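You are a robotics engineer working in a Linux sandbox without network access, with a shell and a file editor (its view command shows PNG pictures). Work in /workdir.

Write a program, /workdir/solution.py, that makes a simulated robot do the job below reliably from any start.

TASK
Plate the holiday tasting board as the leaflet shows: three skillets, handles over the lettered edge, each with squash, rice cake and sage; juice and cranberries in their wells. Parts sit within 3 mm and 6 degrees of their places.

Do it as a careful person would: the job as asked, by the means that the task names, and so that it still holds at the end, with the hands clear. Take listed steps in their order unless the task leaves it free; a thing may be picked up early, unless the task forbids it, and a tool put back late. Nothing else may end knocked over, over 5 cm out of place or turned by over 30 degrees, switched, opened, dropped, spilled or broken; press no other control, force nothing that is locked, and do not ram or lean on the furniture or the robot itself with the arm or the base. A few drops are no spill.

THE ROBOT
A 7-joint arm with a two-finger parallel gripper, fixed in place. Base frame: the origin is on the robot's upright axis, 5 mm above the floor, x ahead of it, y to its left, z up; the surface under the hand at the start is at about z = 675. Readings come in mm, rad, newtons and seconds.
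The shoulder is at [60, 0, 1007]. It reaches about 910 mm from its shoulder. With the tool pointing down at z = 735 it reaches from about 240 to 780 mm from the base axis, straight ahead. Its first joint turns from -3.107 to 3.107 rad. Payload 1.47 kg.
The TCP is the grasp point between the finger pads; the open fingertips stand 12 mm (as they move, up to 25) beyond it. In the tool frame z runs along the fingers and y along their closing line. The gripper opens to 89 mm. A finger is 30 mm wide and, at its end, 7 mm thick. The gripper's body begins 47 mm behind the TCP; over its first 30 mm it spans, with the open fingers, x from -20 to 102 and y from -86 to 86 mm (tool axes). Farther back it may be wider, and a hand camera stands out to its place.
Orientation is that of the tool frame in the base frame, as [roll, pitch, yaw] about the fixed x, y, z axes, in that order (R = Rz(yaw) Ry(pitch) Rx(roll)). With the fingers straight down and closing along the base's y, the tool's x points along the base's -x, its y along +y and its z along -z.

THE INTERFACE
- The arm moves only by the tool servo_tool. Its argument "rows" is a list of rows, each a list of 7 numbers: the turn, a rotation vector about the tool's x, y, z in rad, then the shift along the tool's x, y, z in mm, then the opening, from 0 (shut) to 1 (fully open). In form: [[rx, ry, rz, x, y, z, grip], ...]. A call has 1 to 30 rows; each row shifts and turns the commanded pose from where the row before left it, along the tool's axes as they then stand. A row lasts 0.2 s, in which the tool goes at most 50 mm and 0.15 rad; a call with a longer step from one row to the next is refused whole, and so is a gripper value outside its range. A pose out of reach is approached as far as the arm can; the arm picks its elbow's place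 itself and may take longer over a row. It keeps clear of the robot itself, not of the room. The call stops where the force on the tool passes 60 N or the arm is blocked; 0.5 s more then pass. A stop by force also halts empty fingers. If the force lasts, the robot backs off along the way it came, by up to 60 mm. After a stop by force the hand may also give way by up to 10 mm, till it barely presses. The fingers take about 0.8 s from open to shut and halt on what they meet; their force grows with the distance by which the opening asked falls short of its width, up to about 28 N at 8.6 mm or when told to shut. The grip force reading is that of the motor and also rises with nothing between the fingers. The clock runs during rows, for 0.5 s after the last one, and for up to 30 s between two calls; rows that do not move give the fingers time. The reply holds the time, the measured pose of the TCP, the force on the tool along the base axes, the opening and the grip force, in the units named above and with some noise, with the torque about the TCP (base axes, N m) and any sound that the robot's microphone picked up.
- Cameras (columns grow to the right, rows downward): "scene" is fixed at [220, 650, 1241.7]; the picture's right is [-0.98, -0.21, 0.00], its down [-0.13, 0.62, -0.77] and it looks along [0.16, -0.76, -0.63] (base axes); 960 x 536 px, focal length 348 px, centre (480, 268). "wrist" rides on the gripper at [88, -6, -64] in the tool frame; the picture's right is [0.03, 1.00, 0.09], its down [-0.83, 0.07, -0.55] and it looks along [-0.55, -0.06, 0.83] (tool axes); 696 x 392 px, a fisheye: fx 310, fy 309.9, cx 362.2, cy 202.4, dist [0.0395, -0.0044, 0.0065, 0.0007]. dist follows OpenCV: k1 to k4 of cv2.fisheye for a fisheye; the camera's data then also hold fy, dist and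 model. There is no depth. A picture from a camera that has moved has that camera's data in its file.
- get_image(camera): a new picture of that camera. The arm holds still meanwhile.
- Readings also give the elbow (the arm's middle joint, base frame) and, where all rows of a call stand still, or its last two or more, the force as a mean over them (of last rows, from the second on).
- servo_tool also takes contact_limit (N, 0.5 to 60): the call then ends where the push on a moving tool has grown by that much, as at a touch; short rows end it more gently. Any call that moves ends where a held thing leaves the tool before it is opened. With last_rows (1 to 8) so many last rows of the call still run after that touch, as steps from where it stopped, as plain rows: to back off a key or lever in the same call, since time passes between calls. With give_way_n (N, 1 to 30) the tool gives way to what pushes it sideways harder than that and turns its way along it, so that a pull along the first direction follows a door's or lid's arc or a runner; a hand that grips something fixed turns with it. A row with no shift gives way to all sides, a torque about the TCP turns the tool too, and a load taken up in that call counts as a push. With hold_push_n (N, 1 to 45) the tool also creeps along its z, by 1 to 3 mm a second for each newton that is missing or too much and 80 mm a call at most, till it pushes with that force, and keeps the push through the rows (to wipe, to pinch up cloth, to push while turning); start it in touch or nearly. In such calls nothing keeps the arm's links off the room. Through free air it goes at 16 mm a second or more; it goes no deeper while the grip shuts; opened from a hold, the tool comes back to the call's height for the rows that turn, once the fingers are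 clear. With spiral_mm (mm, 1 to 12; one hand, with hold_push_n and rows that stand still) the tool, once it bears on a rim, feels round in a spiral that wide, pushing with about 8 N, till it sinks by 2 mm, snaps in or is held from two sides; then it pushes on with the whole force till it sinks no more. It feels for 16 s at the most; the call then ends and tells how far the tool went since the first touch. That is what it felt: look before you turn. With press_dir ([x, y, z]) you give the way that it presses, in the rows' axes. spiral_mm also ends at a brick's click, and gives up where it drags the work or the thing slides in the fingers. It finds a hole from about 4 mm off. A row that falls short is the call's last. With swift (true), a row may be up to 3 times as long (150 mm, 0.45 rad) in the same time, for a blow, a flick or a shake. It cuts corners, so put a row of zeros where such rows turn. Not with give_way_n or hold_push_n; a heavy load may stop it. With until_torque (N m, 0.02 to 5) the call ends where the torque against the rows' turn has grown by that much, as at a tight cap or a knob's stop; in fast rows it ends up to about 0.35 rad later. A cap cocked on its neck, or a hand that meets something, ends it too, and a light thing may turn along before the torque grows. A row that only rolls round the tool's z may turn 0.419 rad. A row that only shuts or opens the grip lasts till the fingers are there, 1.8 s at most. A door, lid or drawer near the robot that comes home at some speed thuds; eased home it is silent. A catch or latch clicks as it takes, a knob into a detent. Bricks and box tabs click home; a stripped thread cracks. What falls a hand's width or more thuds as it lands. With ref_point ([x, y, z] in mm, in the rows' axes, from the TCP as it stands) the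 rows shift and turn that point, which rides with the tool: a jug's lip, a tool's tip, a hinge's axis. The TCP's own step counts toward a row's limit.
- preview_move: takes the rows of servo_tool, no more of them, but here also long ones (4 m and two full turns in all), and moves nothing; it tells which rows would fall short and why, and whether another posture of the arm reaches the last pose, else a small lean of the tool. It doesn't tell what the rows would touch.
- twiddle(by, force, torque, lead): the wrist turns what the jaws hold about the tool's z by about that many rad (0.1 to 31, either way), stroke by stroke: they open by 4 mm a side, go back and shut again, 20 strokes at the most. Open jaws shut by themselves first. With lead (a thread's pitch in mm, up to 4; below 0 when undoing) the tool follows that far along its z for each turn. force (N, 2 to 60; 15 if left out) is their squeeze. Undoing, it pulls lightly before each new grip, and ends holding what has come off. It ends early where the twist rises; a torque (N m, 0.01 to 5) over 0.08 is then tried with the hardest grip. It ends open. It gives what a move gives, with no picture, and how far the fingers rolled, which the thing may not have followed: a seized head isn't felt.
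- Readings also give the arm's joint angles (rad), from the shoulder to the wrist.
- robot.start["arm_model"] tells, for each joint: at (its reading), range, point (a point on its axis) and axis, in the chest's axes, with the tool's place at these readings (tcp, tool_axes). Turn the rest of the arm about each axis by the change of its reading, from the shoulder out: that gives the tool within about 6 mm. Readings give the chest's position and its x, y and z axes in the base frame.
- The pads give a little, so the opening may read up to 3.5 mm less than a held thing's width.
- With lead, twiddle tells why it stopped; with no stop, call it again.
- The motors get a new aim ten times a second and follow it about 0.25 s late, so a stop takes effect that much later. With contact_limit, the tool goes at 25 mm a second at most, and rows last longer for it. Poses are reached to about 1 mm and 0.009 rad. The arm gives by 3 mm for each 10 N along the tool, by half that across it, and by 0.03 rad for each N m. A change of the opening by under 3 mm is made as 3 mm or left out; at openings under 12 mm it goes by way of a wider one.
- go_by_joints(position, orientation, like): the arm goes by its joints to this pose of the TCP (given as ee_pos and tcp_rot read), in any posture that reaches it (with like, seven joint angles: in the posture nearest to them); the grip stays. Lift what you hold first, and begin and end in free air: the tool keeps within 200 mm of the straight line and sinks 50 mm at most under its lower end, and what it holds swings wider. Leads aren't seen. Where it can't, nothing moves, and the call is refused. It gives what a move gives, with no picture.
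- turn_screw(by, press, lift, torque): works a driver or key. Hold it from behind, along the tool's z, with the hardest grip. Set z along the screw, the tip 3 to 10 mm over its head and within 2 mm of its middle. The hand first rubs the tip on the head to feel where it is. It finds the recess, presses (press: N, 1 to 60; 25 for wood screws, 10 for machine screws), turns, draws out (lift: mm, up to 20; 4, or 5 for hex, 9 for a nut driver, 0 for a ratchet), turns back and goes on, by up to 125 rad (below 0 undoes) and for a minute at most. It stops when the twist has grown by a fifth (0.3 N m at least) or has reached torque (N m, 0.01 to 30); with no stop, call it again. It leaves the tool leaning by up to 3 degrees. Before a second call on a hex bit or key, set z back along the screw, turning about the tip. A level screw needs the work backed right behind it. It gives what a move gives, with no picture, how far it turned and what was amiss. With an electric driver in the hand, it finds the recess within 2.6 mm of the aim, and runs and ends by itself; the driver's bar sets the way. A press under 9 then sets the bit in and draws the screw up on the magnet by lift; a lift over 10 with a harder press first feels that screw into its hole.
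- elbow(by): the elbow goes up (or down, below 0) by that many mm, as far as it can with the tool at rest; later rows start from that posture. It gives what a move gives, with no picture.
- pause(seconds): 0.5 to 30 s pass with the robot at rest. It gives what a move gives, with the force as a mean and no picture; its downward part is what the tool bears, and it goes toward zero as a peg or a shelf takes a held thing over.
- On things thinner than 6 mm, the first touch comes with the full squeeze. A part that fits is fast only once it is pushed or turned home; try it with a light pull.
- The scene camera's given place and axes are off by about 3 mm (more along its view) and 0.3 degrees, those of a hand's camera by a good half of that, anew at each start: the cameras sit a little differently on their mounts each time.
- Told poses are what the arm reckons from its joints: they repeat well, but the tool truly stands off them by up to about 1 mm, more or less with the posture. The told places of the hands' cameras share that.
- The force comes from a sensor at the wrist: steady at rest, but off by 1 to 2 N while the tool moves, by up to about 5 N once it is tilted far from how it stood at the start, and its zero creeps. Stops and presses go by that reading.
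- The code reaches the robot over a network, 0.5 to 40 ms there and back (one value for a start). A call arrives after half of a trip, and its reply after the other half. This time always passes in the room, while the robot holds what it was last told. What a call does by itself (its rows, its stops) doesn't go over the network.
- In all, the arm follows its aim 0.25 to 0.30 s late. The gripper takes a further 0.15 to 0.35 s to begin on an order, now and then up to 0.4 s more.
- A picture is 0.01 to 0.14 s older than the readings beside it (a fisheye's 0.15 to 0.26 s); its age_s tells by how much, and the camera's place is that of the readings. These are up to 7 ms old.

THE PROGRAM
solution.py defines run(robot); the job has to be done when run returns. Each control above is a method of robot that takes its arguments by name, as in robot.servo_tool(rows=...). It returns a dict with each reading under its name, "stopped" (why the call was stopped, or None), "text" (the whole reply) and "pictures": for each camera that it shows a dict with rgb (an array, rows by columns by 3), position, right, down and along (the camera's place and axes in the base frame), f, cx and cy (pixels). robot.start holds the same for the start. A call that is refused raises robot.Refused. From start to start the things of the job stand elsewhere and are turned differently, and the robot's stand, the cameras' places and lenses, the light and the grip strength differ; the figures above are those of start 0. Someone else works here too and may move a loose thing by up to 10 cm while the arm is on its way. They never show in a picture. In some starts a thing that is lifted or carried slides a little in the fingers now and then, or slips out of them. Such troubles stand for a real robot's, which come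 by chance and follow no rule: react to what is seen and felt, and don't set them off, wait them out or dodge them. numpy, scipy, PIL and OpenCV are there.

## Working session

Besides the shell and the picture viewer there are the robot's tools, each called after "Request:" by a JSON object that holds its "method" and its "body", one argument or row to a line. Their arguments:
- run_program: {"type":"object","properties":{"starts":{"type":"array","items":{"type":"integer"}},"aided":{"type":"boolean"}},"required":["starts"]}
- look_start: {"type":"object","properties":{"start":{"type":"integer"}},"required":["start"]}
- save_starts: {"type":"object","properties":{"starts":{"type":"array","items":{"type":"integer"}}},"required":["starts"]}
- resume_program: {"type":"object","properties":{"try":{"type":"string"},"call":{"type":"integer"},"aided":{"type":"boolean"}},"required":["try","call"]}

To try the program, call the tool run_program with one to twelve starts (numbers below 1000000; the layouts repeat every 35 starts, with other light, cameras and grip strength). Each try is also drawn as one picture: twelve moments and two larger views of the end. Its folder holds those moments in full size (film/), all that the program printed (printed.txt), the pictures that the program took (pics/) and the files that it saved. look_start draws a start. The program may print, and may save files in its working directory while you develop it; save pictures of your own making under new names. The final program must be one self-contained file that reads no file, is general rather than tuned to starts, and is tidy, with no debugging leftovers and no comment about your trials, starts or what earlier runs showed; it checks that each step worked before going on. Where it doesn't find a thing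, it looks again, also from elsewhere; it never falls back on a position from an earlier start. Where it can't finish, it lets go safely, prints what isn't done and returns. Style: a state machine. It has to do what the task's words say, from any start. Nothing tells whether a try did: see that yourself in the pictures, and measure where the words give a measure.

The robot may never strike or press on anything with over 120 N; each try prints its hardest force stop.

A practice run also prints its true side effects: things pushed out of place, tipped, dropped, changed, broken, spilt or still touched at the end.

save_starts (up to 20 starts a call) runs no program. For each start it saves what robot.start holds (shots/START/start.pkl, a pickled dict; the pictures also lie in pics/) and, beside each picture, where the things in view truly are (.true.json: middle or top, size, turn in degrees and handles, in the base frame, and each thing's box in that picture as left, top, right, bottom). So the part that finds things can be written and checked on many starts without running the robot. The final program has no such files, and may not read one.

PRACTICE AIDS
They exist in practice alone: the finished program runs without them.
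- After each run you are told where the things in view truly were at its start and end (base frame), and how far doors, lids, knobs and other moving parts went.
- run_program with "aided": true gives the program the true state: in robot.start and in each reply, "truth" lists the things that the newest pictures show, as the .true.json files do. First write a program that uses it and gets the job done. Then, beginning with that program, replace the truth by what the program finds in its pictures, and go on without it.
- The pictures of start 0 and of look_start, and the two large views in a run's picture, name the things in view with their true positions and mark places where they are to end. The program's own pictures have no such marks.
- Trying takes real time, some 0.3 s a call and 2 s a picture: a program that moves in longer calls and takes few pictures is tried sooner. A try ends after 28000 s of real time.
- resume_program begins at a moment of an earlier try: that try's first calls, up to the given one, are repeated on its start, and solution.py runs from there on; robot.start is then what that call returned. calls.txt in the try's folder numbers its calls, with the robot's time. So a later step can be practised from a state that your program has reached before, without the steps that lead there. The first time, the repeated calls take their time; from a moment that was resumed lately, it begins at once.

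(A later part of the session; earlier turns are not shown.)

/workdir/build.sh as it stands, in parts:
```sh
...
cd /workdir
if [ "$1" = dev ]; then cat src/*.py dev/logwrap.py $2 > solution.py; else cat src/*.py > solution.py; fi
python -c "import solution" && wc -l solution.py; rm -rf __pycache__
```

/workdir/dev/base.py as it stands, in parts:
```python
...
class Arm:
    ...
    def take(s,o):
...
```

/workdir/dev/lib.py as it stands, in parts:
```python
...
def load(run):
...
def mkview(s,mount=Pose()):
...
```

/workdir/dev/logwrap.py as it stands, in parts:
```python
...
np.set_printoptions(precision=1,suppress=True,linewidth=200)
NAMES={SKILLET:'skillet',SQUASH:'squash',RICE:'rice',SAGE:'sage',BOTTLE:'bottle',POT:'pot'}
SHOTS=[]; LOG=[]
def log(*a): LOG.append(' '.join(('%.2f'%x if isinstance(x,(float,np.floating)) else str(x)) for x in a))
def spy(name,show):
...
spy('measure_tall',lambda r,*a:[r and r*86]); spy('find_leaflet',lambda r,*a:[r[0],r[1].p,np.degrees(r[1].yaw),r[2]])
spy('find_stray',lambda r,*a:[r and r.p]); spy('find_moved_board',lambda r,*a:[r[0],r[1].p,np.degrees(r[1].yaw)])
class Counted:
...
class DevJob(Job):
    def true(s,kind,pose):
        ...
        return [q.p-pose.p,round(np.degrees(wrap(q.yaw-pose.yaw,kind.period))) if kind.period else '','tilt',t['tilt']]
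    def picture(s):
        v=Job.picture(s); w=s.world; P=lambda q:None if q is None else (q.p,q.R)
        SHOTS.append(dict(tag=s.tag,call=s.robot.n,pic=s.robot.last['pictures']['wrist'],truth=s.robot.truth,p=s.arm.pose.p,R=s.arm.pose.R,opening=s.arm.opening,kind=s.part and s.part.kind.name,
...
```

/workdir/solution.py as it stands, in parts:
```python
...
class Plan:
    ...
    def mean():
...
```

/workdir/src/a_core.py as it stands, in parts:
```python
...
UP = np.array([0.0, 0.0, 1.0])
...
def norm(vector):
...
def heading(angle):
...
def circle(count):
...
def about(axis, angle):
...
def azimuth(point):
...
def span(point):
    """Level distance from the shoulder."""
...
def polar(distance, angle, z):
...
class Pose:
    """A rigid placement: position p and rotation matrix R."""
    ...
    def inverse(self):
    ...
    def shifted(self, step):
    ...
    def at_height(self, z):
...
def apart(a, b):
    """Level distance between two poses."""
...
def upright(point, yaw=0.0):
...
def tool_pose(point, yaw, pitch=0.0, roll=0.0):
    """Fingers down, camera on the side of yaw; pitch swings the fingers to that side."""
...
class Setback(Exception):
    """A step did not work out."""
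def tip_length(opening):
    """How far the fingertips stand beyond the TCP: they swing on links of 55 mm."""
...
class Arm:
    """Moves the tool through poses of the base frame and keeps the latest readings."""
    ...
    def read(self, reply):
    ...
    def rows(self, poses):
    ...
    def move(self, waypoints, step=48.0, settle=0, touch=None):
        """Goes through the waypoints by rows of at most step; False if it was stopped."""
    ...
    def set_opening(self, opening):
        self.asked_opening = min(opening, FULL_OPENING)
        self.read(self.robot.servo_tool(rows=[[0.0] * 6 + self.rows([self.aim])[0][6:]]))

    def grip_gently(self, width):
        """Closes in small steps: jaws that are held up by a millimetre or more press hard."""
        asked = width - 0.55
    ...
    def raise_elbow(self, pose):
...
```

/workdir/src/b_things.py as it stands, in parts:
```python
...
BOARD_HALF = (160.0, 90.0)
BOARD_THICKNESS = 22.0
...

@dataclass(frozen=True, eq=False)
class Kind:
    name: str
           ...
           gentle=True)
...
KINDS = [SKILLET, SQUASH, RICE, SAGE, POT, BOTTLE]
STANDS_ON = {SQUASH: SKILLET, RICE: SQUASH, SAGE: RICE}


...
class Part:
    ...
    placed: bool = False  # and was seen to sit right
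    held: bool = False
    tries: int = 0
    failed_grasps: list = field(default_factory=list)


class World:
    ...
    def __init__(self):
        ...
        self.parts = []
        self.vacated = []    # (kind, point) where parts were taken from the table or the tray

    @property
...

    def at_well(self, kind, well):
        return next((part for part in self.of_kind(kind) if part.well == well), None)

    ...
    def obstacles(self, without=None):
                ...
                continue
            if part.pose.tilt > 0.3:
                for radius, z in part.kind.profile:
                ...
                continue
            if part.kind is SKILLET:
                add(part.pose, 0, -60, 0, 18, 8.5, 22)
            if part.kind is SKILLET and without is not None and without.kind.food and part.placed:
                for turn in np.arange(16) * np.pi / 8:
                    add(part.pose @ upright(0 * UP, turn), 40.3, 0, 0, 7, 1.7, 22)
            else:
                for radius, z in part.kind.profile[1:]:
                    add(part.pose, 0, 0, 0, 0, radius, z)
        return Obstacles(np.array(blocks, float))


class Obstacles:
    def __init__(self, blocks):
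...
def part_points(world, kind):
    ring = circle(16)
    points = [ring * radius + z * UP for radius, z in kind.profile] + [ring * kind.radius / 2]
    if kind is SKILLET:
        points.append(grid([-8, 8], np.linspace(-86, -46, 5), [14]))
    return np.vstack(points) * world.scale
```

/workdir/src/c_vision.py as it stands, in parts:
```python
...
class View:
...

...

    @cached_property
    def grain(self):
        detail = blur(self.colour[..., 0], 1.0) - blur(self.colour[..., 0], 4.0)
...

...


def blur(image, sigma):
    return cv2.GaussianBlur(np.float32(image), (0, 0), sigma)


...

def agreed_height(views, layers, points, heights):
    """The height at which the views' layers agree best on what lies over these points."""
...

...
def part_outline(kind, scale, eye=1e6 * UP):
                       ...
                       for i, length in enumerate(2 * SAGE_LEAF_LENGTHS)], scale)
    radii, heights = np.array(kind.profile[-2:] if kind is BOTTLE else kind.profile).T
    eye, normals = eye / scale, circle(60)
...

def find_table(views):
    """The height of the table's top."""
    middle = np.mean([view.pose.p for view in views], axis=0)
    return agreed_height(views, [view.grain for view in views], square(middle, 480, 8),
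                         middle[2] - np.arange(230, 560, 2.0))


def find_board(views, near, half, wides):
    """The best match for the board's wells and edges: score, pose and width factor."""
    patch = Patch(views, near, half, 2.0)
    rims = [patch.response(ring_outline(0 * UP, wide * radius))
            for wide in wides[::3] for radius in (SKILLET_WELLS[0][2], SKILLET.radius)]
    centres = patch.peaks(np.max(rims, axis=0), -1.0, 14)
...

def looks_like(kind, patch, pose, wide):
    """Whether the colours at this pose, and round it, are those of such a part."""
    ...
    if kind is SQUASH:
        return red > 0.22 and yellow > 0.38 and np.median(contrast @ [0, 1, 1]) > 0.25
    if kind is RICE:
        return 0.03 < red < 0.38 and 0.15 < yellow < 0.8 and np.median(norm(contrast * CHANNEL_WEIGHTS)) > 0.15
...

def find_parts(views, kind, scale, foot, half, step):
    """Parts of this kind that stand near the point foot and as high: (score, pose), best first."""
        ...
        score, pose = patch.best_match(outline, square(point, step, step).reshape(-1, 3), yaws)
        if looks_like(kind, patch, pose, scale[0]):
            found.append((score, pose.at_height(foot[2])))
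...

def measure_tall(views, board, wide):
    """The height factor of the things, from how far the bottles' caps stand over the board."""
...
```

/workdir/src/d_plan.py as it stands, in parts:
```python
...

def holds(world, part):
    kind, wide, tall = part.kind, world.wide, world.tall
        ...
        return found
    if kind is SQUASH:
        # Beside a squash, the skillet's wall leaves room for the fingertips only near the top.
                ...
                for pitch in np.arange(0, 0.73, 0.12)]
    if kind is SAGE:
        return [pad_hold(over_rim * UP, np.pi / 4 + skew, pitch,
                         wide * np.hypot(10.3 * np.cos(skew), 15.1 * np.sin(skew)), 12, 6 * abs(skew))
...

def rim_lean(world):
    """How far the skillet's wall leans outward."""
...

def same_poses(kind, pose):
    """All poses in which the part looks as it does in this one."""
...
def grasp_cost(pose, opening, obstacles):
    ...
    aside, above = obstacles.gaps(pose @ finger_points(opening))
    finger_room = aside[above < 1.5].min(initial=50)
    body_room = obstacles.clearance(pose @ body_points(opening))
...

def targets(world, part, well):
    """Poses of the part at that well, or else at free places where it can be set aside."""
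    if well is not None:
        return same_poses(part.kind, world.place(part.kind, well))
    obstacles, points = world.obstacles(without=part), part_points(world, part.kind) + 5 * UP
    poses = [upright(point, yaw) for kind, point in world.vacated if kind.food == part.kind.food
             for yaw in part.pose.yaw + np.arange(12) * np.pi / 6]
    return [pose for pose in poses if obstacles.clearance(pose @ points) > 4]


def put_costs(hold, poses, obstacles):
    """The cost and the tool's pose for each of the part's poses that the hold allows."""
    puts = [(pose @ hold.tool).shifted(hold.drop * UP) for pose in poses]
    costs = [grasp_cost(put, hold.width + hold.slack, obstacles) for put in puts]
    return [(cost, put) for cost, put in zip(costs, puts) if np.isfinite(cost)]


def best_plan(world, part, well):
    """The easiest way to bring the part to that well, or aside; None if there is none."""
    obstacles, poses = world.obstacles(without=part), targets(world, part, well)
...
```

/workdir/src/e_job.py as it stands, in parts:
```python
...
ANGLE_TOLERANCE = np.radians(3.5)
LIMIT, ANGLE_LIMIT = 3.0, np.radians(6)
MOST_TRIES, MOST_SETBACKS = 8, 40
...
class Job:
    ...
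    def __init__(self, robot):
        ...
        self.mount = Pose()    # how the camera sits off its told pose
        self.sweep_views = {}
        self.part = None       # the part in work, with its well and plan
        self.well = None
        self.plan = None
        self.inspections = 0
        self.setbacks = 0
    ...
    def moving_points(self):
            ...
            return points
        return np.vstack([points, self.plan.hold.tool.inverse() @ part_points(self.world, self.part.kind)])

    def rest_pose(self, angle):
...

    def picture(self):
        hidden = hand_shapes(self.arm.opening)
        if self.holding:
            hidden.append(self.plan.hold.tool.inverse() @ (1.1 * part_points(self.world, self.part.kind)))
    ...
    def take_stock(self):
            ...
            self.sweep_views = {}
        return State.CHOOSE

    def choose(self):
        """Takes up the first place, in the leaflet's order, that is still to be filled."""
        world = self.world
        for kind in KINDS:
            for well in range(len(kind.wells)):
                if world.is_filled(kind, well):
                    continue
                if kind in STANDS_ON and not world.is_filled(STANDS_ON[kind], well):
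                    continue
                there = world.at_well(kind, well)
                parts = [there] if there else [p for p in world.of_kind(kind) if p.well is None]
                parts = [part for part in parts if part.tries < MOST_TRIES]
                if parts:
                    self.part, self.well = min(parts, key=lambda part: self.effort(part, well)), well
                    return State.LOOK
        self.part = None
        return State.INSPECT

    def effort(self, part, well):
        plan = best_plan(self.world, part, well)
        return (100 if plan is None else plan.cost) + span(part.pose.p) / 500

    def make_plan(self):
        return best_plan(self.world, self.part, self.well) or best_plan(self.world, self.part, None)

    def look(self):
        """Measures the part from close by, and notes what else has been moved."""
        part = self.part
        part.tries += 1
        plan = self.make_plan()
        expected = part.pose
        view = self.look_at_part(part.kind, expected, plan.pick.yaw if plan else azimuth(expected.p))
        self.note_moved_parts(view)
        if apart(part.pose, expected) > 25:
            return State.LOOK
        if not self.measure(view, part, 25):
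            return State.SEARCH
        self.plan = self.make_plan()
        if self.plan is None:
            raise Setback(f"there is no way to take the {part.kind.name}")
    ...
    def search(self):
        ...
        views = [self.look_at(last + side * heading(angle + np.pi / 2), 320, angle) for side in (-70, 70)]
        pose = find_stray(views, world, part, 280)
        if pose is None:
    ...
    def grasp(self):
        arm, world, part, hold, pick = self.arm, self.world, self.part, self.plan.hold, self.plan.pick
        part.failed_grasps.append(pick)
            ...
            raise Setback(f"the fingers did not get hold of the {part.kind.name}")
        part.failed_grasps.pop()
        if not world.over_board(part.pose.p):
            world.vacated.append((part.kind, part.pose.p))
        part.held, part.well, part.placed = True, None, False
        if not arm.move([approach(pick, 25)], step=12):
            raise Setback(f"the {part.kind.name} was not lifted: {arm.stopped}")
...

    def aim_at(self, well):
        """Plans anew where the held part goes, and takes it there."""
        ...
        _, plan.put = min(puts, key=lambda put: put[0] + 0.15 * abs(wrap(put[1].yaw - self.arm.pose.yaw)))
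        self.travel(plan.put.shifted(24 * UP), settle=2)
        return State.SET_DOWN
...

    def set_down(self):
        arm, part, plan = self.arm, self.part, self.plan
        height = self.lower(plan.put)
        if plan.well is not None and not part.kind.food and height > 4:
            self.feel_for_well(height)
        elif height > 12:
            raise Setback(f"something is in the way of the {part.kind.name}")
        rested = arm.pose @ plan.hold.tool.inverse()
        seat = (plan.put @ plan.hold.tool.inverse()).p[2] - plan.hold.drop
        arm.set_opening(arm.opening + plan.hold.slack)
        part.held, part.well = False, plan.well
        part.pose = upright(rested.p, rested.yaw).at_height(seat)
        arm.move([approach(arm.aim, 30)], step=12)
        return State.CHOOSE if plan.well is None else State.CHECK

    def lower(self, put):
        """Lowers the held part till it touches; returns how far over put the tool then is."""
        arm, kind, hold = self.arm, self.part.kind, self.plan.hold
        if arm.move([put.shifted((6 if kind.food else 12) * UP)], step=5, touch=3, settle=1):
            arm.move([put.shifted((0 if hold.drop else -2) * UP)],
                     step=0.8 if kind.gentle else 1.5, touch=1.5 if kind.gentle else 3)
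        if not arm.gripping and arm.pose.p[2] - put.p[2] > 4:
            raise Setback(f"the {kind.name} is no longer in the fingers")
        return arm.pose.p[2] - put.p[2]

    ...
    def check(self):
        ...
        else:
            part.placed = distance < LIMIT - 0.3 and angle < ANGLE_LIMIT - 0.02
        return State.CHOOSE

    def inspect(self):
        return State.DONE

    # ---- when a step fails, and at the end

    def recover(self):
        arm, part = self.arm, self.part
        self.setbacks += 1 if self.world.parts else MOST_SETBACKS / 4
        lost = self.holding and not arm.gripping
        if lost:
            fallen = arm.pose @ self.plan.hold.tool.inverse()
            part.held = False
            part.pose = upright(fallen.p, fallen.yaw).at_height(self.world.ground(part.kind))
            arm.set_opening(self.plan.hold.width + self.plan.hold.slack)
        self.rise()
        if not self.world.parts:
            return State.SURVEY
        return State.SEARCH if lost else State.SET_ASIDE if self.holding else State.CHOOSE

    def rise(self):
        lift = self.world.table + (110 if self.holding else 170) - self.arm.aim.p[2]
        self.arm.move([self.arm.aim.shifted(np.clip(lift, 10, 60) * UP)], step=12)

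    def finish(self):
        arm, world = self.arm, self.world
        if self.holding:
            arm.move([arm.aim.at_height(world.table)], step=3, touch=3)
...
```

```bash
cd /workdir && cat > dev/exp_skillet.py <<'EOF'

np.set_printoptions(precision=2,suppress=True,linewidth=200)
def run(robot):
    arm=Arm(robot); W=World(); T0=robot.start['truth']; b=T0[0]
    W.wide=b['size'][0]/320; W.tall=T0[2]['size'][2]/86; W.table=b['foot_top_z'][0]
    def truth():
        t=[t for t in robot.get_image(camera='wrist')['truth'] if 'skillet' in t['name']]; t=min(t,key=lambda t:norm(np.array(t['centre'])-C))
        return upright([*t['centre'][:2],W.table],np.radians(t['yaw']))@Pose([0,21.8*W.wide,0]),t
    C=np.array([t for t in T0 if 'skillet' in t['name']][1]['centre']); az=azimuth(C)
    arm.raise_elbow(tool_pose(polar(480,az,W.table+250),az))
    for y,zs in ((66,(2,5,8,10,12,13,14,15,16,17,18)),(92,(5,10,12,14,16,18)),(97,(5,)),(100,(5,))):
        out=[]; P,t=truth()
        for i,z in enumerate(zs):
            h=pad_hold(np.array([0,-y*W.wide,z]),np.pi/2,0,17.3*W.wide,10); pick=P@h.tool; arm.set_opening(h.width+h.gap)
            if not i: arm.move(route(arm.aim,approach(pick,35),hand_points(40),W.obstacles()))
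            arm.move([pick],step=5,touch=4,settle=1); arm.set_opening(15.5); out.append((round(float(z+arm.pose.p[2]-pick.p[2]),1),arm.opening,arm.squeeze,float(arm.force[2]),truth()[1]['tilt'] if z>9 else ''))
        print(y,*out); arm.set_opening(30); arm.move([approach(arm.aim,30)],step=15)
    for a1,a2,a3 in [(63,7.5,0),(63,7.5,0.15),(63,5,0.15),(66,3,0.3),(66,5,0.3),(68,2,0.5),(68,5,0.5),(72,2,0.75),(74,2,0.9),(78,3,0),(82,3,0),(86,3,0),(66,7.5,-0.3)]:
        P,t=truth()
        h=pad_hold(np.array([0,-a1*W.wide,a2]),np.pi/2,a3,17.3*W.wide,14)
        pick=P@h.tool; arm.set_opening(h.width+h.gap)
        arm.move(route(arm.aim,approach(pick,35),hand_points(40),W.obstacles()))
        ok=arm.move([pick],step=5,touch=4,settle=1); e=arm.pose.p-pick.p
        arm.set_opening(0); w,sq=arm.opening,arm.squeeze; at=arm.aim
        arm.move([at.shifted(40*UP)],step=10,settle=3); tl=[truth()[1]['tilt']]
        if w>15 and tl[0]<10: arm.move([at.shifted(z*UP) for z in (85,40,85,40)],settle=2); tl.append(truth()[1]['tilt'])
        print(a1,a2,a3,e[2].round(1),'w',w,'tilt',tl)
        arm.move([at.shifted(8*UP)],step=8,settle=2); arm.aim=arm.pose; arm.move([at],step=3,touch=6); arm.set_opening(arm.opening+14); arm.move([approach(arm.aim,40)],step=15,settle=2); arm.aim=arm.pose
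EOF
cat src/a_core.py src/b_things.py src/d_plan.py dev/exp_skillet.py > solution.py
```

```text
(no output)
```

Request:
{"method": "run_program", "body": {
  "starts": [3],
  "aided": true
}}

```text
start 3: the program ran to its end; ended at 301 s after 248 calls; force stops 0; side effects: none; picture: runs/016_start3/film.png
truly, at the start (base frame, mm): tasting board middle [487.0, -75.0, 676.0], turned 9.0 degrees; mini skillet middle [330.0, -379.0, 676.0], turned 29.0 degrees; small juice bottle middle [415.0, -481.0, 705.0], turned 105.0 degrees; squash slice middle [500.0, 205.0, 677.0], turned -180.0 degrees; rice cake middle [515.0, 276.0, 679.0], turned -117.0 degrees; sage tip middle [539.0, 365.0, 678.0], turned -67.0 degrees; mini skillet middle [452.0, -328.0, 676.0], turned -1.0 degrees; small juice bottle middle [727.0, -447.0, 705.0], turned -40.0 degrees; squash slice middle [574.0, 192.0, 677.0], turned 166.0 degrees; rice cake middle [598.0, 248.0, 679.0], turned -69.0 degrees; sage tip middle [612.0, 342.0, 678.0], turned -59.0 degrees; mini skillet middle [581.0, -335.0, 676.0], turned 1.0 degrees; small juice bottle middle [507.0, -420.0, 705.0], turned 5.0 degrees; squash slice middle [634.0, 180.0, 677.0], turned 141.0 degrees; rice cake middle [652.0, 255.0, 679.0], turned -74.0 degrees; sage tip middle [685.0, 320.0, 678.0], turned -51.0 degrees
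truly, at the end (base frame, mm): tasting board middle [487.0, -75.0, 676.0], turned 9.0 degrees; mini skillet middle [330.0, -379.0, 676.0], turned 29.0 degrees; small juice bottle middle [415.0, -481.0, 705.0], turned 105.0 degrees; mini skillet middle [444.0, -325.0, 676.0], turned -2.0 degrees; small juice bottle middle [727.0, -447.0, 705.0], turned -40.0 degrees; mini skillet middle [581.0, -335.0, 676.0], turned 1.0 degrees; small juice bottle middle [507.0, -420.0, 705.0], turned 15.0 degrees; cranberry pot middle [568.0, -469.0, 681.0], turned -96.0 degrees
66 (2.8, 17.9, 4.8, 0.5, '') (5.6, 17.9, 4.5, 0.8, '') (8.8, 17.9, 4.3, 0.6, '') (10.1, 17.9, 4.5, 0.2, 0) (12.2, 17.9, 4.3, 0.3, 0) (13.1, 17.9, 5.6, 0.2, 0) (14.2, 17.9, 6.2, 0.3, 0) (15.1, 17.9, 6.6, 0.2, 0) (17.0, 15.2, 0.3, 2.5, 2) (17.4, 15.2, 0.6, 2.0, 2) (17.9, 15.2, 0.8, 0.6, 0)
92 (4.8, 17.9, 5.0, 0.6, '') (9.5, 17.9, 4.7, 0.3, 0) (12.0, 17.9, 4.3, 0.4, 0) (14.1, 17.9, 4.0, 0.2, 0) (16.0, 17.9, 4.4, 0.4, 0) (17.9, 16.0, 0.1, 0.3, 0)
97 (4.5, 16.0, 0.0, 0.4, '')
100 (17.4, 16.0, 0.1, 0.3, '')
63 7.5 0 0.0 w 17.9 tilt [1, 1]
63 7.5 0.15 0.7 w 17.9 tilt [0, 0]
63 5 0.15 -0.8 w 17.9 tilt [0, 0]
66 3 0.3 -0.2 w 17.9 tilt [0, 0]
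66 5 0.3 -0.4 w 17.9 tilt [0, 0]
68 2 0.5 0.2 w 17.6 tilt [0, 0]
68 5 0.5 0.3 w 17.9 tilt [0, 0]
72 2 0.75 24.5 w 0.0 tilt [0]
74 2 0.9 18.8 w 0.0 tilt [0]
78 3 0 0.0 w 17.9 tilt [0, 1]
82 3 0 -0.4 w 17.9 tilt [6, 22]
86 3 0 -0.2 w 17.9 tilt [22]
66 7.5 -0.3 -0.0 w 17.9 tilt [21]
```

```bash
cd /workdir
python - <<'EOF'
def edit(p,*pairs):
    s=open(p).read()
    for a,b in pairs:
        if isinstance(a,tuple):
            i=s.index(a[0]); j=len(s) if a[1] is None else s.index(a[1],i); s=s[:i]+b+s[j:]
        else:
            assert s.count(a)==1,(p,a,s.count(a)); s=s.replace(a,b)
    open(p,'w').write(s)
import inspect
open('/workdir/dev/ed.py','w').write('''def edit(p,*pairs):
    p='/workdir/'+p; s=open(p).read()
    for a,b in pairs:
        if isinstance(a,tuple):
            i=s.index(a[0]); j=len(s) if a[1] is None else s.index(a[1],i); s=s[:i]+b+s[j:]
        else:
            assert s.count(a)==1,(p,a,s.count(a)); s=s.replace(a,b)
    open(p,'w').write(s)
''')
EOF
cat >> dev/lib.py <<'EOF'
def state(s):
    """world and view of a logged shot"""
    w=s['world']; W=World(); P=lambda q:None if q is None else Pose(*q); K={k.name:k for k in KINDS+[FALLEN]}
    W.__dict__.update(w,board=P(w['board']),leaflet=P(w['leaflet']),parts=[Part(K[n],P(p),well,placed,held) for n,p,well,placed,held in w['parts']])
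    return W,mkview(s,P(s['mount']))
EOF
cd dev && python - <<'EOF'
from ed import edit
edit('src/a_core.py',
('''        self.read(self.robot.servo_tool(rows=[[0.0] * 6 + self.rows([self.aim])[0][6:]]))
''','''        self.read(self.robot.servo_tool(rows=[[0.0] * 6 + self.rows([self.aim])[0][6:]]))
        if self.stopped:
            self.aim = self.pose
'''))
edit('src/b_things.py',
('''STANDS_ON = {SQUASH: SKILLET, RICE: SQUASH, SAGE: RICE}
''','''STACK = [SKILLET, SQUASH, RICE, SAGE]

# A bottle on its side: the frame stands on the ground under its middle, with x toward the cap.
FALLEN = Kind("fallen bottle", ((43.0, 0), (43.0, 33.4)), [], 0.0, period=2 * np.pi)
'''),
('''    held: bool = False
''','''    held: bool = False
    dangles: bool = False  # a skillet that has swung down in the fingers
'''),
('''        self.vacated = []    # (kind, point) where parts were taken from the table or the tray
''','''        self.tray_spots = []   # points known to lie on the tray's floor
        self.table_spots = []  # and on the table's top
'''),
('''    def at_well(self, kind, well):''','''    def support(self, kind, point):
        """The height at which a part of this kind would stand at this point."""
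        if not self.over_board(point):
            on_tray = any(norm((spot - point)[:2]) < 45 for spot in self.tray_spots)
            return self.table + on_tray * TRAY_FLOOR * self.tall
        for well in range(len(kind.wells)):
            if apart(self.place(kind, well), Pose(point)) < (30 if kind.food else 4):
                top = next((k for k in STACK if not self.at_well(k, well)), kind) if kind.food else kind
                return self.place(top, well).p[2]
        return self.board.p[2]

    @property
    def stood_up(self):
        """Where a fallen bottle's frame goes, in the frame of the bottle once it stands."""
        return Pose([BOTTLE.radius * self.wide, 0, FALLEN.radius * self.tall], about("y", -np.pi / 2))

    def at_well(self, kind, well):'''),
(('            if part.pose.tilt > 0.3:','        return Obstacles'),'''            if part.kind is SKILLET:
                add(part.pose, 0, -60, 0, 18, 8.5, 22)
            if part.kind is FALLEN:
                add(part.pose, 0, 0, FALLEN.radius * self.tall / self.wide, BOTTLE.radius, 0,
                    FALLEN.height * self.wide / self.tall)
            elif part.kind is SKILLET and without is not None and without.kind.food:
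                for turn in np.arange(16) * np.pi / 8:
                    add(part.pose @ upright(0 * UP, turn), 40.3, 0, 0, 7, 1.7, 22)
            else:
                for radius, z in part.kind.profile[1:]:
                    add(part.pose, 0, 0, 0, 0, radius, z)
'''),
('''    ring = circle(16)
''','''    if kind is FALLEN:
        return world.stood_up.inverse() @ part_points(world, BOTTLE)
    ring = circle(16)
'''))
edit('src/c_vision.py',
('''    radii, heights = np.array(kind.profile[-2:]''','''    if kind is FALLEN:
        side = [((z - kind.radius) * scale[2], r * scale[0]) for r, z in
                [(0, 0), *BOTTLE.profile, (0, BOTTLE.height)]]
        return tongue_outline(side, 0.0, BOTTLE.radius * scale[0], 2.5)
    radii, heights = np.array(kind.profile[-2:]'''),
(('def looks_like','def find_parts'),'''def looks_like(kind, patch, pose, scale):
    """Whether the colours at this pose, and round it, are those of such a part."""
    def colours(points):
        return patch.lookup(patch.colour, pose @ (scale[2 if kind is FALLEN else 0] * points))

    if kind is FALLEN:
        cap, juice = (np.median(colours([x, 0, 0] + 3 * circle(8)), axis=0) for x in (37, 12))
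        return cap[1] < -0.1 and juice[1] > 0.15 and juice[2] > 0.35
    if kind is SAGE:
        inside = np.vstack([radius * circle(4) for radius in (10, 12, 14, 16)])
    elif kind is POT:
        inside = (POT_WINDOW + kind.radius) / 2 * circle(24)
    else:
        inside = np.vstack([share * kind.profile[-1][0] * circle(16) for share in (0.4, 0.6, 0.8)])
    colour = np.median(colours(inside), axis=0)
    _, red, yellow = colour
    contrast = colour - colours((kind.radius + 7) * circle(32))
    if kind is SKILLET:
        return abs(red) < 0.18 and yellow < 0.16 and np.percentile(contrast[:, 0], 35) < -0.2
    if kind is SQUASH:
        return red > 0.15 and yellow > 0.25 and np.median(contrast @ [0, 1, 1]) > 0.25
    if kind is RICE:
        return 0.0 < red < 0.38 and 0.1 < yellow < 0.8 and np.median(norm(contrast * CHANNEL_WEIGHTS)) > 0.15
    if kind is SAGE:
        return -0.3 < red < 0.08 and yellow > 0.04 and np.median(contrast @ [0, -2, 1]) > 0.1
    if kind is POT:
        return red < 0.25 and yellow < 0.3 and np.median(whiteness(contrast)) > 0.2
    return red < -0.08 and yellow > 0.1 and np.median(contrast[:, 1]) < -0.2


'''),
('''    if kind is SAGE:
        shapes = [outline.at(upright(0 * UP, yaw)) for yaw in np.radians(np.arange(0, 180, 10))]''','''    if kind in (SAGE, FALLEN):
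        shapes = [outline.at(upright(0 * UP, yaw)) for yaw in np.arange(0, kind.period, 0.15)]'''),
("looks_like(kind, patch, pose, scale[0])","looks_like(kind, patch, pose, scale)"),
(('    @cached_property\n    def cap_green','\ndef blur'),''),
(('def agreed_height','@dataclass\nclass Outline'),''),
(('def find_table','def find_board'),'''def find_table(views):
    """The height of the table's top: there the views agree best on the wood's grain."""
    points = square(np.mean([view.pose.p for view in views], axis=0), 480, 8)

    def agreement(depth):
        grain = np.array([view.sample(points - depth * UP, view.grain)[0] for view in views])
        return (grain.sum(axis=0) ** 2 - (grain ** 2).sum(axis=0)).sum()

    return points[0, 0, 2] - max(np.arange(230, 600, 2.0), key=agreement)


'''),
(('def measure_tall',None),'''def triangulate(views, kind, scale, pose):
    """The pose of a part whose height is only roughly known: where the views' sights of it cross."""
    face = part_outline(kind, scale).points[:, 2].mean() * UP
    pull, total = 1e-3 * np.eye(3), 1e-3 * (pose.p + face)
    for view in views:
        if apart(view.pose, pose) < 1.3 * (view.pose.p - pose.p - face)[2]:
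            seen, share = measure_part(view, kind, scale, pose)
            sight = seen.p + face - view.pose.p
            across = (np.eye(3) - np.outer(sight, sight) / (sight @ sight)) * (share > 0.55)
            pull, total = pull + across, total + across @ view.pose.p
    return Pose(np.linalg.solve(pull, total) - face, pose.R)


def measure_tall(views, board, wide):
    """The height factor of the things, from how far the bottles' caps stand over the board."""
    def bottles(tall):
        return tall, find_parts(views, BOTTLE, np.array([wide, wide, tall]),
                                board.p - BOARD_THICKNESS * tall * UP, 760, 2.0)[:3]

    tall, found = max((bottles(tall) for tall in np.arange(0.84, 1.2, 0.04)),
                      key=lambda option: sum(score for score, _ in option[1]) - abs(option[0] - 1) / 1e3)
    scale = np.array([wide, wide, tall])
    rises = [triangulate(views, BOTTLE, scale, triangulate(views, BOTTLE, scale, pose)).p[2] - pose.p[2]
             for _, pose in found]
    return tall + np.median(rises or [0.0]) / (BOTTLE.height - 6 - BOARD_THICKNESS)


def find_stray(views, world, part, half):
    """The kind and pose in which a lost part is seen, on the table or on top of anything."""
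    matches = []
    for kind in (BOTTLE, FALLEN) if part.kind in (BOTTLE, FALLEN) else (part.kind,):
        others = [other.pose for other in world.parts
                  if other is not part and (other.kind is kind or other.well is None)]
        seats = [world.place(k, 0).p[2] for k in (STACK[1:] if kind.food else [kind]) if k.wells]
        for height in [world.table + 1.5, world.board.p[2]] + seats:
            for score, pose in find_parts(views, kind, world.scale, part.pose.at_height(height).p, half, 2.0):
                support = world.support(kind, pose.p)
                score -= 0.3 * (abs(support - height) > 5) + apart(pose, part.pose) / 4000
                if score > 0.5 and all(apart(pose, other) > 25 for other in others):
                    matches.append((score, kind, pose.at_height(support)))
    return max(matches, key=lambda match: match[0])[1:] if matches else None


def swung(skillet_tool, angle):
    """How a skillet moves, in its own frame, when it swings down by this angle in the fingers."""
    pads = skillet_tool @ [0, 0, tip_length(18) - 6]
    axis = np.cross(pads, UP)
    return Pose(pads, Rotation.from_rotvec(angle * axis / norm(axis)).as_matrix()) @ Pose(-pads)


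def level_share(view, scale, pose, tool):
    """How well the outline of a held skillet fits, if it has swung down by a few degrees at most."""
    outline = part_outline(SKILLET, scale, pose.inverse() @ view.pose.p)
    return max(fit_outline(view, outline.at(swung(tool, angle)), pose)[1]
               for angle in np.radians([0, 2, 4, 6, 8]))
'''))
edit('src/d_plan.py',
(('    if kind is SKILLET:\n        found =','    if kind is SQUASH'),'''    if kind is SKILLET:
        return ([handle_hold(world, side, pitch) for pitch in (0, .1, .2, .3, .4, .5, .6, .75, .9,
                                                               -.2, -.35, -.5, -.65) for side in (1, -1)]
                + [rim_hold(world, side, angle) for angle in np.radians(np.arange(-45, 226, 15))
                   for side in (1, -1)])
    if kind is FALLEN:
        return [pad_hold(4 * UP, 0, -pitch, 34.5 * wide, 14, -6 * pitch)
                for pitch in (0.35, 0.45, 0.55)]
'''),
(('def rim_lean','def same_poses'),''),
('def holds(world, part):','''def handle_hold(world, side, pitch):
    """The handle holds level only between pads that reach deep, and as near the pan as they can.

    With a positive pitch the fingers point toward the pan. Their tips just clear the board's edge.
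    """
    ahead, rise = PAD_HALF_WIDTH * np.cos(pitch), PAD_HALF_WIDTH * abs(np.sin(pitch))
    distance = 45.5 * world.wide + ahead + max(0.0, -20 * np.tan(pitch))
    over_edge = (BOARD_HALF[1] + SKILLET_WELLS[0][1] + 1) * world.wide - distance
    height = rise + 2.0
    if pitch >= 0:
        height = max(height, -SKILLET.seat * world.tall + 0.8 + max(0.0, over_edge) * np.tan(pitch))
    R = tool_pose(0 * UP, side * np.pi / 2, side * pitch).R
    width = 17.3 * world.wide
    return Hold(Pose([0, -distance, height] - tip_length(width) * R[:, 2], R), width, 16,
                4 * abs(pitch) + 6 * pitch ** 2)


def rim_hold(world, side, angle):
    """The pads pinch the skillet's leaning wall."""
    R = tool_pose(0 * UP, angle + side * np.pi / 2, 0, side * np.arctan(0.81 * world.wide / world.tall)).R
    wall = world.scale * (36 * heading(angle) + 12 * UP)
    return Hold(Pose(wall - tip_length(6) * R[:, 2], R), 5.6 * world.wide, 12, 10.0)


def holds(world, part):'''),
("aside[above < 1.5]","aside[above < 0.5]"),
(('def targets','def put_costs'),'''def targets(world, part, well):
    """Poses of the part at that well, or else at free places from which it is easy to take."""
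    if well is not None:
        return same_poses(part.kind, world.place(part.kind, well))
    kind = BOTTLE if part.kind is FALLEN else part.kind
    spots = world.tray_spots if kind.food else world.table_spots
    obstacles = world.obstacles(without=part)
    points = part_points(world, kind) * [1.2, 1.2, 1] + 5 * UP
    found = []
    for i, a in enumerate(spots):
        for b in spots[i:]:
            for yaw in part.pose.yaw + np.arange(12) * np.pi / 6:
                pose = upright((a + b) / 2, yaw)
                if 330 < span(pose.p) < 620 and obstacles.clearance(pose @ points) > 4:
                    found.append(pose @ world.stood_up if part.kind is FALLEN else pose)
    return found


'''))
edit('src/e_job.py',
('''        return np.vstack([points, self.plan.hold.tool.inverse() @ part_points(self.world, self.part.kind)])
''','''        tool, held = self.plan.hold.tool, part_points(self.world, self.part.kind)
        angles = (0.0, 0.7, 1.4) if self.part.dangles else ()
        held = np.vstack([held] + [swung(tool, angle) @ held for angle in angles])
        return np.vstack([points, tool.inverse() @ held])
'''),
('''    def picture(self):
        hidden = hand_shapes(self.arm.opening)
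        if self.holding:''','''    def picture(self, of_held=False):
        hidden = hand_shapes(self.arm.opening)
        if self.holding and not of_held:'''),
(" or 1.0\n","\n"),
('''            self.sweep_views = {}
        return State.CHOOSE
''','''            self.sweep_views = {}
        world.tray_spots = [part.pose.p for part in world.parts if part.kind.food]
        world.table_spots = [part.pose.p for part in world.parts if not part.kind.food]
        return State.CHOOSE
'''),
(('    def choose(self):','    def look(self):'),'''    def choose(self):
        """Takes up the first place, in the leaflet's order, that is still to be filled."""
        for kind in KINDS:
            for well in range(len(kind.wells)):
                tasks = [task for task in self.tasks(kind, well) if task[0].tries < MOST_TRIES]
                if tasks:
                    self.part, self.well = min(tasks, key=lambda task: self.effort(*task))
                    return State.LOOK
        self.part = None
        return State.INSPECT

    def tasks(self, kind, well):
        """The moves, as (part, well), of which any one is the next step toward filling this place."""
        world = self.world
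        layers = STACK if kind in STACK else [kind]
        below, above = layers[:layers.index(kind)], layers[layers.index(kind) + 1:]
        if world.is_filled(kind, well) or not all(world.is_filled(k, well) for k in below):
            return []
        on_top = [world.at_well(k, well) for k in above if world.at_well(k, well)]
        if on_top:
            return [(on_top[-1], None)]
        if world.at_well(kind, well):
            return [(world.at_well(kind, well), well)]
        fallen = [(part, None) for part in world.of_kind(FALLEN) if kind is BOTTLE]
        return fallen + [(part, well) for part in world.of_kind(kind) if part.well is None]

    def effort(self, part, well):
        plan = best_plan(self.world, part, well)
        return (100 if plan is None else plan.cost) + span(part.pose.p) / 500 + 2 * part.tries

    def make_plan(self):
        """Straight to the well if that is easy enough, else by way of a free place."""
        direct = None if self.well is None else best_plan(self.world, self.part, self.well)
        if direct is not None and direct.cost < 12:
            return direct
        aside = best_plan(self.world, self.part, None)
        return aside if direct is None or aside is not None and aside.cost + 6 < direct.cost else direct

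'''),
(('        pose = find_stray(views, world, part, 280)','        return State.CHOOSE\n\n    def find_board'),'''        found = find_stray(views, world, part, 280)
        if found is None:
            self.sweep_views = {}
            found = find_stray(self.sweep(azimuth(world.board.p), 85), world, part, 900)
        if found is None:
            part.tries += 3
        else:
            part.kind, part.pose = found
'''),
(('        if not world.over_board(part.pose.p):\n            world.vacated','        part.held, part.well'),''),
("arm, world, part, hold, pick = self.arm, self.world, self.part,","arm, part, hold, pick = self.arm, self.part,"),
("        part.failed_grasps.pop()\n",""),
(('        if not arm.move([approach(pick, 25)], step=12):','    def aim_at'),'''        if not arm.move([approach(pick, 25)], step=12, settle=2):
            raise Setback(f"the {part.kind.name} was not lifted: {arm.stopped}")
        if part.kind is SKILLET and not self.skillet_is_level():
            arm.move([pick], step=3, touch=6)
            self.let_go(part.pose.p[2], None)
            raise Setback("the skillet does not stay level in this hold")
        part.failed_grasps.pop()
        return State.CARRY

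    def skillet_is_level(self):
        tool = self.plan.hold.tool
        pose = self.arm.pose @ tool.inverse()
        return level_share(self.picture(of_held=True), self.world.scale, pose, tool) > 0.3

    def carry(self):
        """Takes the part over its place; a skillet, which can swing down, is watched on the way."""
        arm, part = self.arm, self.part
        way = route(arm.aim, self.hover_pose(), self.moving_points(), self.world.obstacles(without=part),
                    margin=20.0 if part.kind is SKILLET else 14.0)
        for leg in np.array_split(way, len(way) // 3 + 1 if part.kind is SKILLET else 1):
            if not arm.move(list(leg), step=30, settle=2) or not arm.gripping:
                raise Setback(f"the {part.kind.name} did not get there: {arm.stopped}")
            if part.kind is SKILLET and not self.skillet_is_level():
                part.dangles = True
                raise Setback("the skillet has swung down in the fingers")
        if self.plan.well is not None and not self.board_stayed(self.picture()):
            return State.FIND_BOARD
        return State.SET_DOWN

    def hover_pose(self):
        put = self.plan.put
        if not self.part.dangles:
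            return put.shifted((28 if self.part.kind is SKILLET else 24) * UP)
        pan = (put @ self.plan.hold.tool.inverse()).p
        return Pose([pan[0], pan[1], put.p[2] + 120], put.R)

'''),
("        self.travel(plan.put.shifted(24 * UP), settle=2)","        self.travel(self.hover_pose(), settle=2)"),
(('    def set_down(self):','    def lower(self'),'''    def set_down(self):
        part, plan = self.part, self.plan
        if part.dangles:
            self.arm.move([plan.put.shifted(14 * UP)], step=5, touch=8)
        height = self.lower(plan.put)
        if plan.well is not None and not part.kind.food and height > 4:
            self.feel_for_well(height)
        elif height > 12:
            raise Setback(f"something is in the way of the {part.kind.name}")
        if part.kind is FALLEN:
            part.kind, plan.hold.tool = BOTTLE, self.world.stood_up @ plan.hold.tool
        self.let_go((plan.put @ plan.hold.tool.inverse()).p[2] - plan.hold.drop, plan.well)
        return State.CHOOSE if plan.well is None else State.CHECK

    def let_go(self, height, well):
        arm, part, hold = self.arm, self.part, self.plan.hold
        rested = arm.pose @ hold.tool.inverse()
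        arm.set_opening(arm.opening + hold.slack)
        part.pose = upright(rested.p, rested.yaw).at_height(height)
        part.held, part.dangles, part.well = False, False, well
        arm.move([approach(arm.aim, max(30.0, part.kind.height * self.world.tall + 35 - hold.tool.p[2]))],
                 step=12)

'''),
("arm.move([put.shifted((0 if hold.drop else -2) * UP)],","arm.move([put.shifted((0 if hold.drop else -4) * UP)],"),
('''    def inspect(self):
        return State.DONE
''','''    def inspect(self):
        """Looks once more at every place, since a later step may have disturbed it."""
        world = self.world
        self.inspections += 1
        if self.inspections > 3 or not any(part.placed for part in world.parts):
            return State.DONE
        self.find_board()
        for layers in (STACK, [POT], [BOTTLE]):
            for well in range(len(layers[0].wells)):
                parts = [world.at_well(kind, well) for kind in layers if world.is_filled(kind, well)]
                if not parts:
                    continue
                self.part = parts[-1]
                view = self.look_at_part(self.part.kind, self.part.pose, azimuth(self.part.pose.p))
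                if not self.measure(view, self.part, 12):
                    return State.SEARCH
                for part in parts:
                    pose, share = measure_part(view, part.kind, world.scale, part.pose)
                    if share > 0.55:
                        part.pose = pose
                    distance, angle = world.error(part)
                    part.placed = distance < LIMIT and angle < ANGLE_LIMIT
                if not all(part.placed for part in parts):
                    return State.CHOOSE
        return State.DONE
'''),
("LIMIT, ANGLE_LIMIT = 3.0, np.radians(6)","LIMIT, ANGLE_LIMIT = 2.8, np.radians(5)"),
("distance < LIMIT - 0.3 and angle < ANGLE_LIMIT - 0.02","distance < LIMIT and angle < ANGLE_LIMIT"),
("            part.held = False\n            part.pose = upright(fallen","            part.held = part.dangles = False\n            part.pose = upright(fallen"))
edit('dev/logwrap.py',
("def picture(s):\n        v=Job.picture(s)","def picture(s,**k):\n        v=Job.picture(s,**k)"),
("[r and r.p]","[r and (r[0].name,r[1].p,round(np.degrees(r[1].yaw)))]); spy('level_share',lambda r,*a:[r]"),
("POT:'pot'}","POT:'pot',FALLEN:'bottle'}"),
("        return r\n    setattr","""        if name=='inspect':
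            for q in s.world.parts:
                if q.well is not None: e=s.world.error(q); log('    FINAL',q.kind.name,q.placed,e[0],np.degrees(e[1]),'true',*s.true(q.kind,s.world.place(q.kind,q.well)))
        return r\n    setattr"""))
EOF
cd .. && cat > dev/t3.py <<'EOF'
from lib import *
for run in ('010_start1','011_start5','011_start7'):
    S=load(run); T=S[0]['truth']
    p,yaw,wide,mp,mR=pickle.load(open(f'/tmp/{run}.cal','rb')); V=[mkview(s,Pose(mp,mR)) for s in S if s['tag'] in('survey',)]
    print(run,measure_tall(V,upright(p,yaw),wide)*86,T[2]['size'])
for run in ('012_start2','012_start3'):
    S=load(run); k=[i for i,s in enumerate(S) if s['tag']=='look'][0]; W,_=state(S[k]); V=[mkview(s,Pose(*S[k]['mount'])) for s in S[:k-3]]
    print(run,measure_tall(V,W.board,W.wide)*86,S[0]['truth'][2]['size'])
    for i,s in enumerate(S):
        if s['tag']=='carry' and s['kind']=='skillet':
            W,v=state(s); tool=Pose(*s['hold']); print('  level',i,level_share(v,W.scale,Pose(s['p'],s['R'])@tool.inverse(),tool))
        if s['tag'] in('look','check') and run[-1]=='2':
            W,v=state(s); part=W.parts[s['part']]; F=[f for f in find_parts([v],part.kind,W.scale,part.pose.p,130,1.0) if apart(f[1],part.pose)<25]
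            if not F: print('  miss',i,s['kind'])
EOF
python dev/t3.py
```

```text
010_start1 81.28241252733713 [36.0, 36.0, 79.0]
011_start5 95.11443124601716 [38.0, 38.0, 95.0]
011_start7 79.37618397146548 [37.0, 37.0, 77.0]
012_start2 83.067361686129 [36.0, 36.0, 84.0]
  level 13 0.175
  level 16 0.6911764705882353
  level 19 0.7666666666666667
012_start3 81.39172120519495 [34.0, 34.0, 80.0]
  level 14 0.225
  level 19 0.45
  level 24 0.175
```

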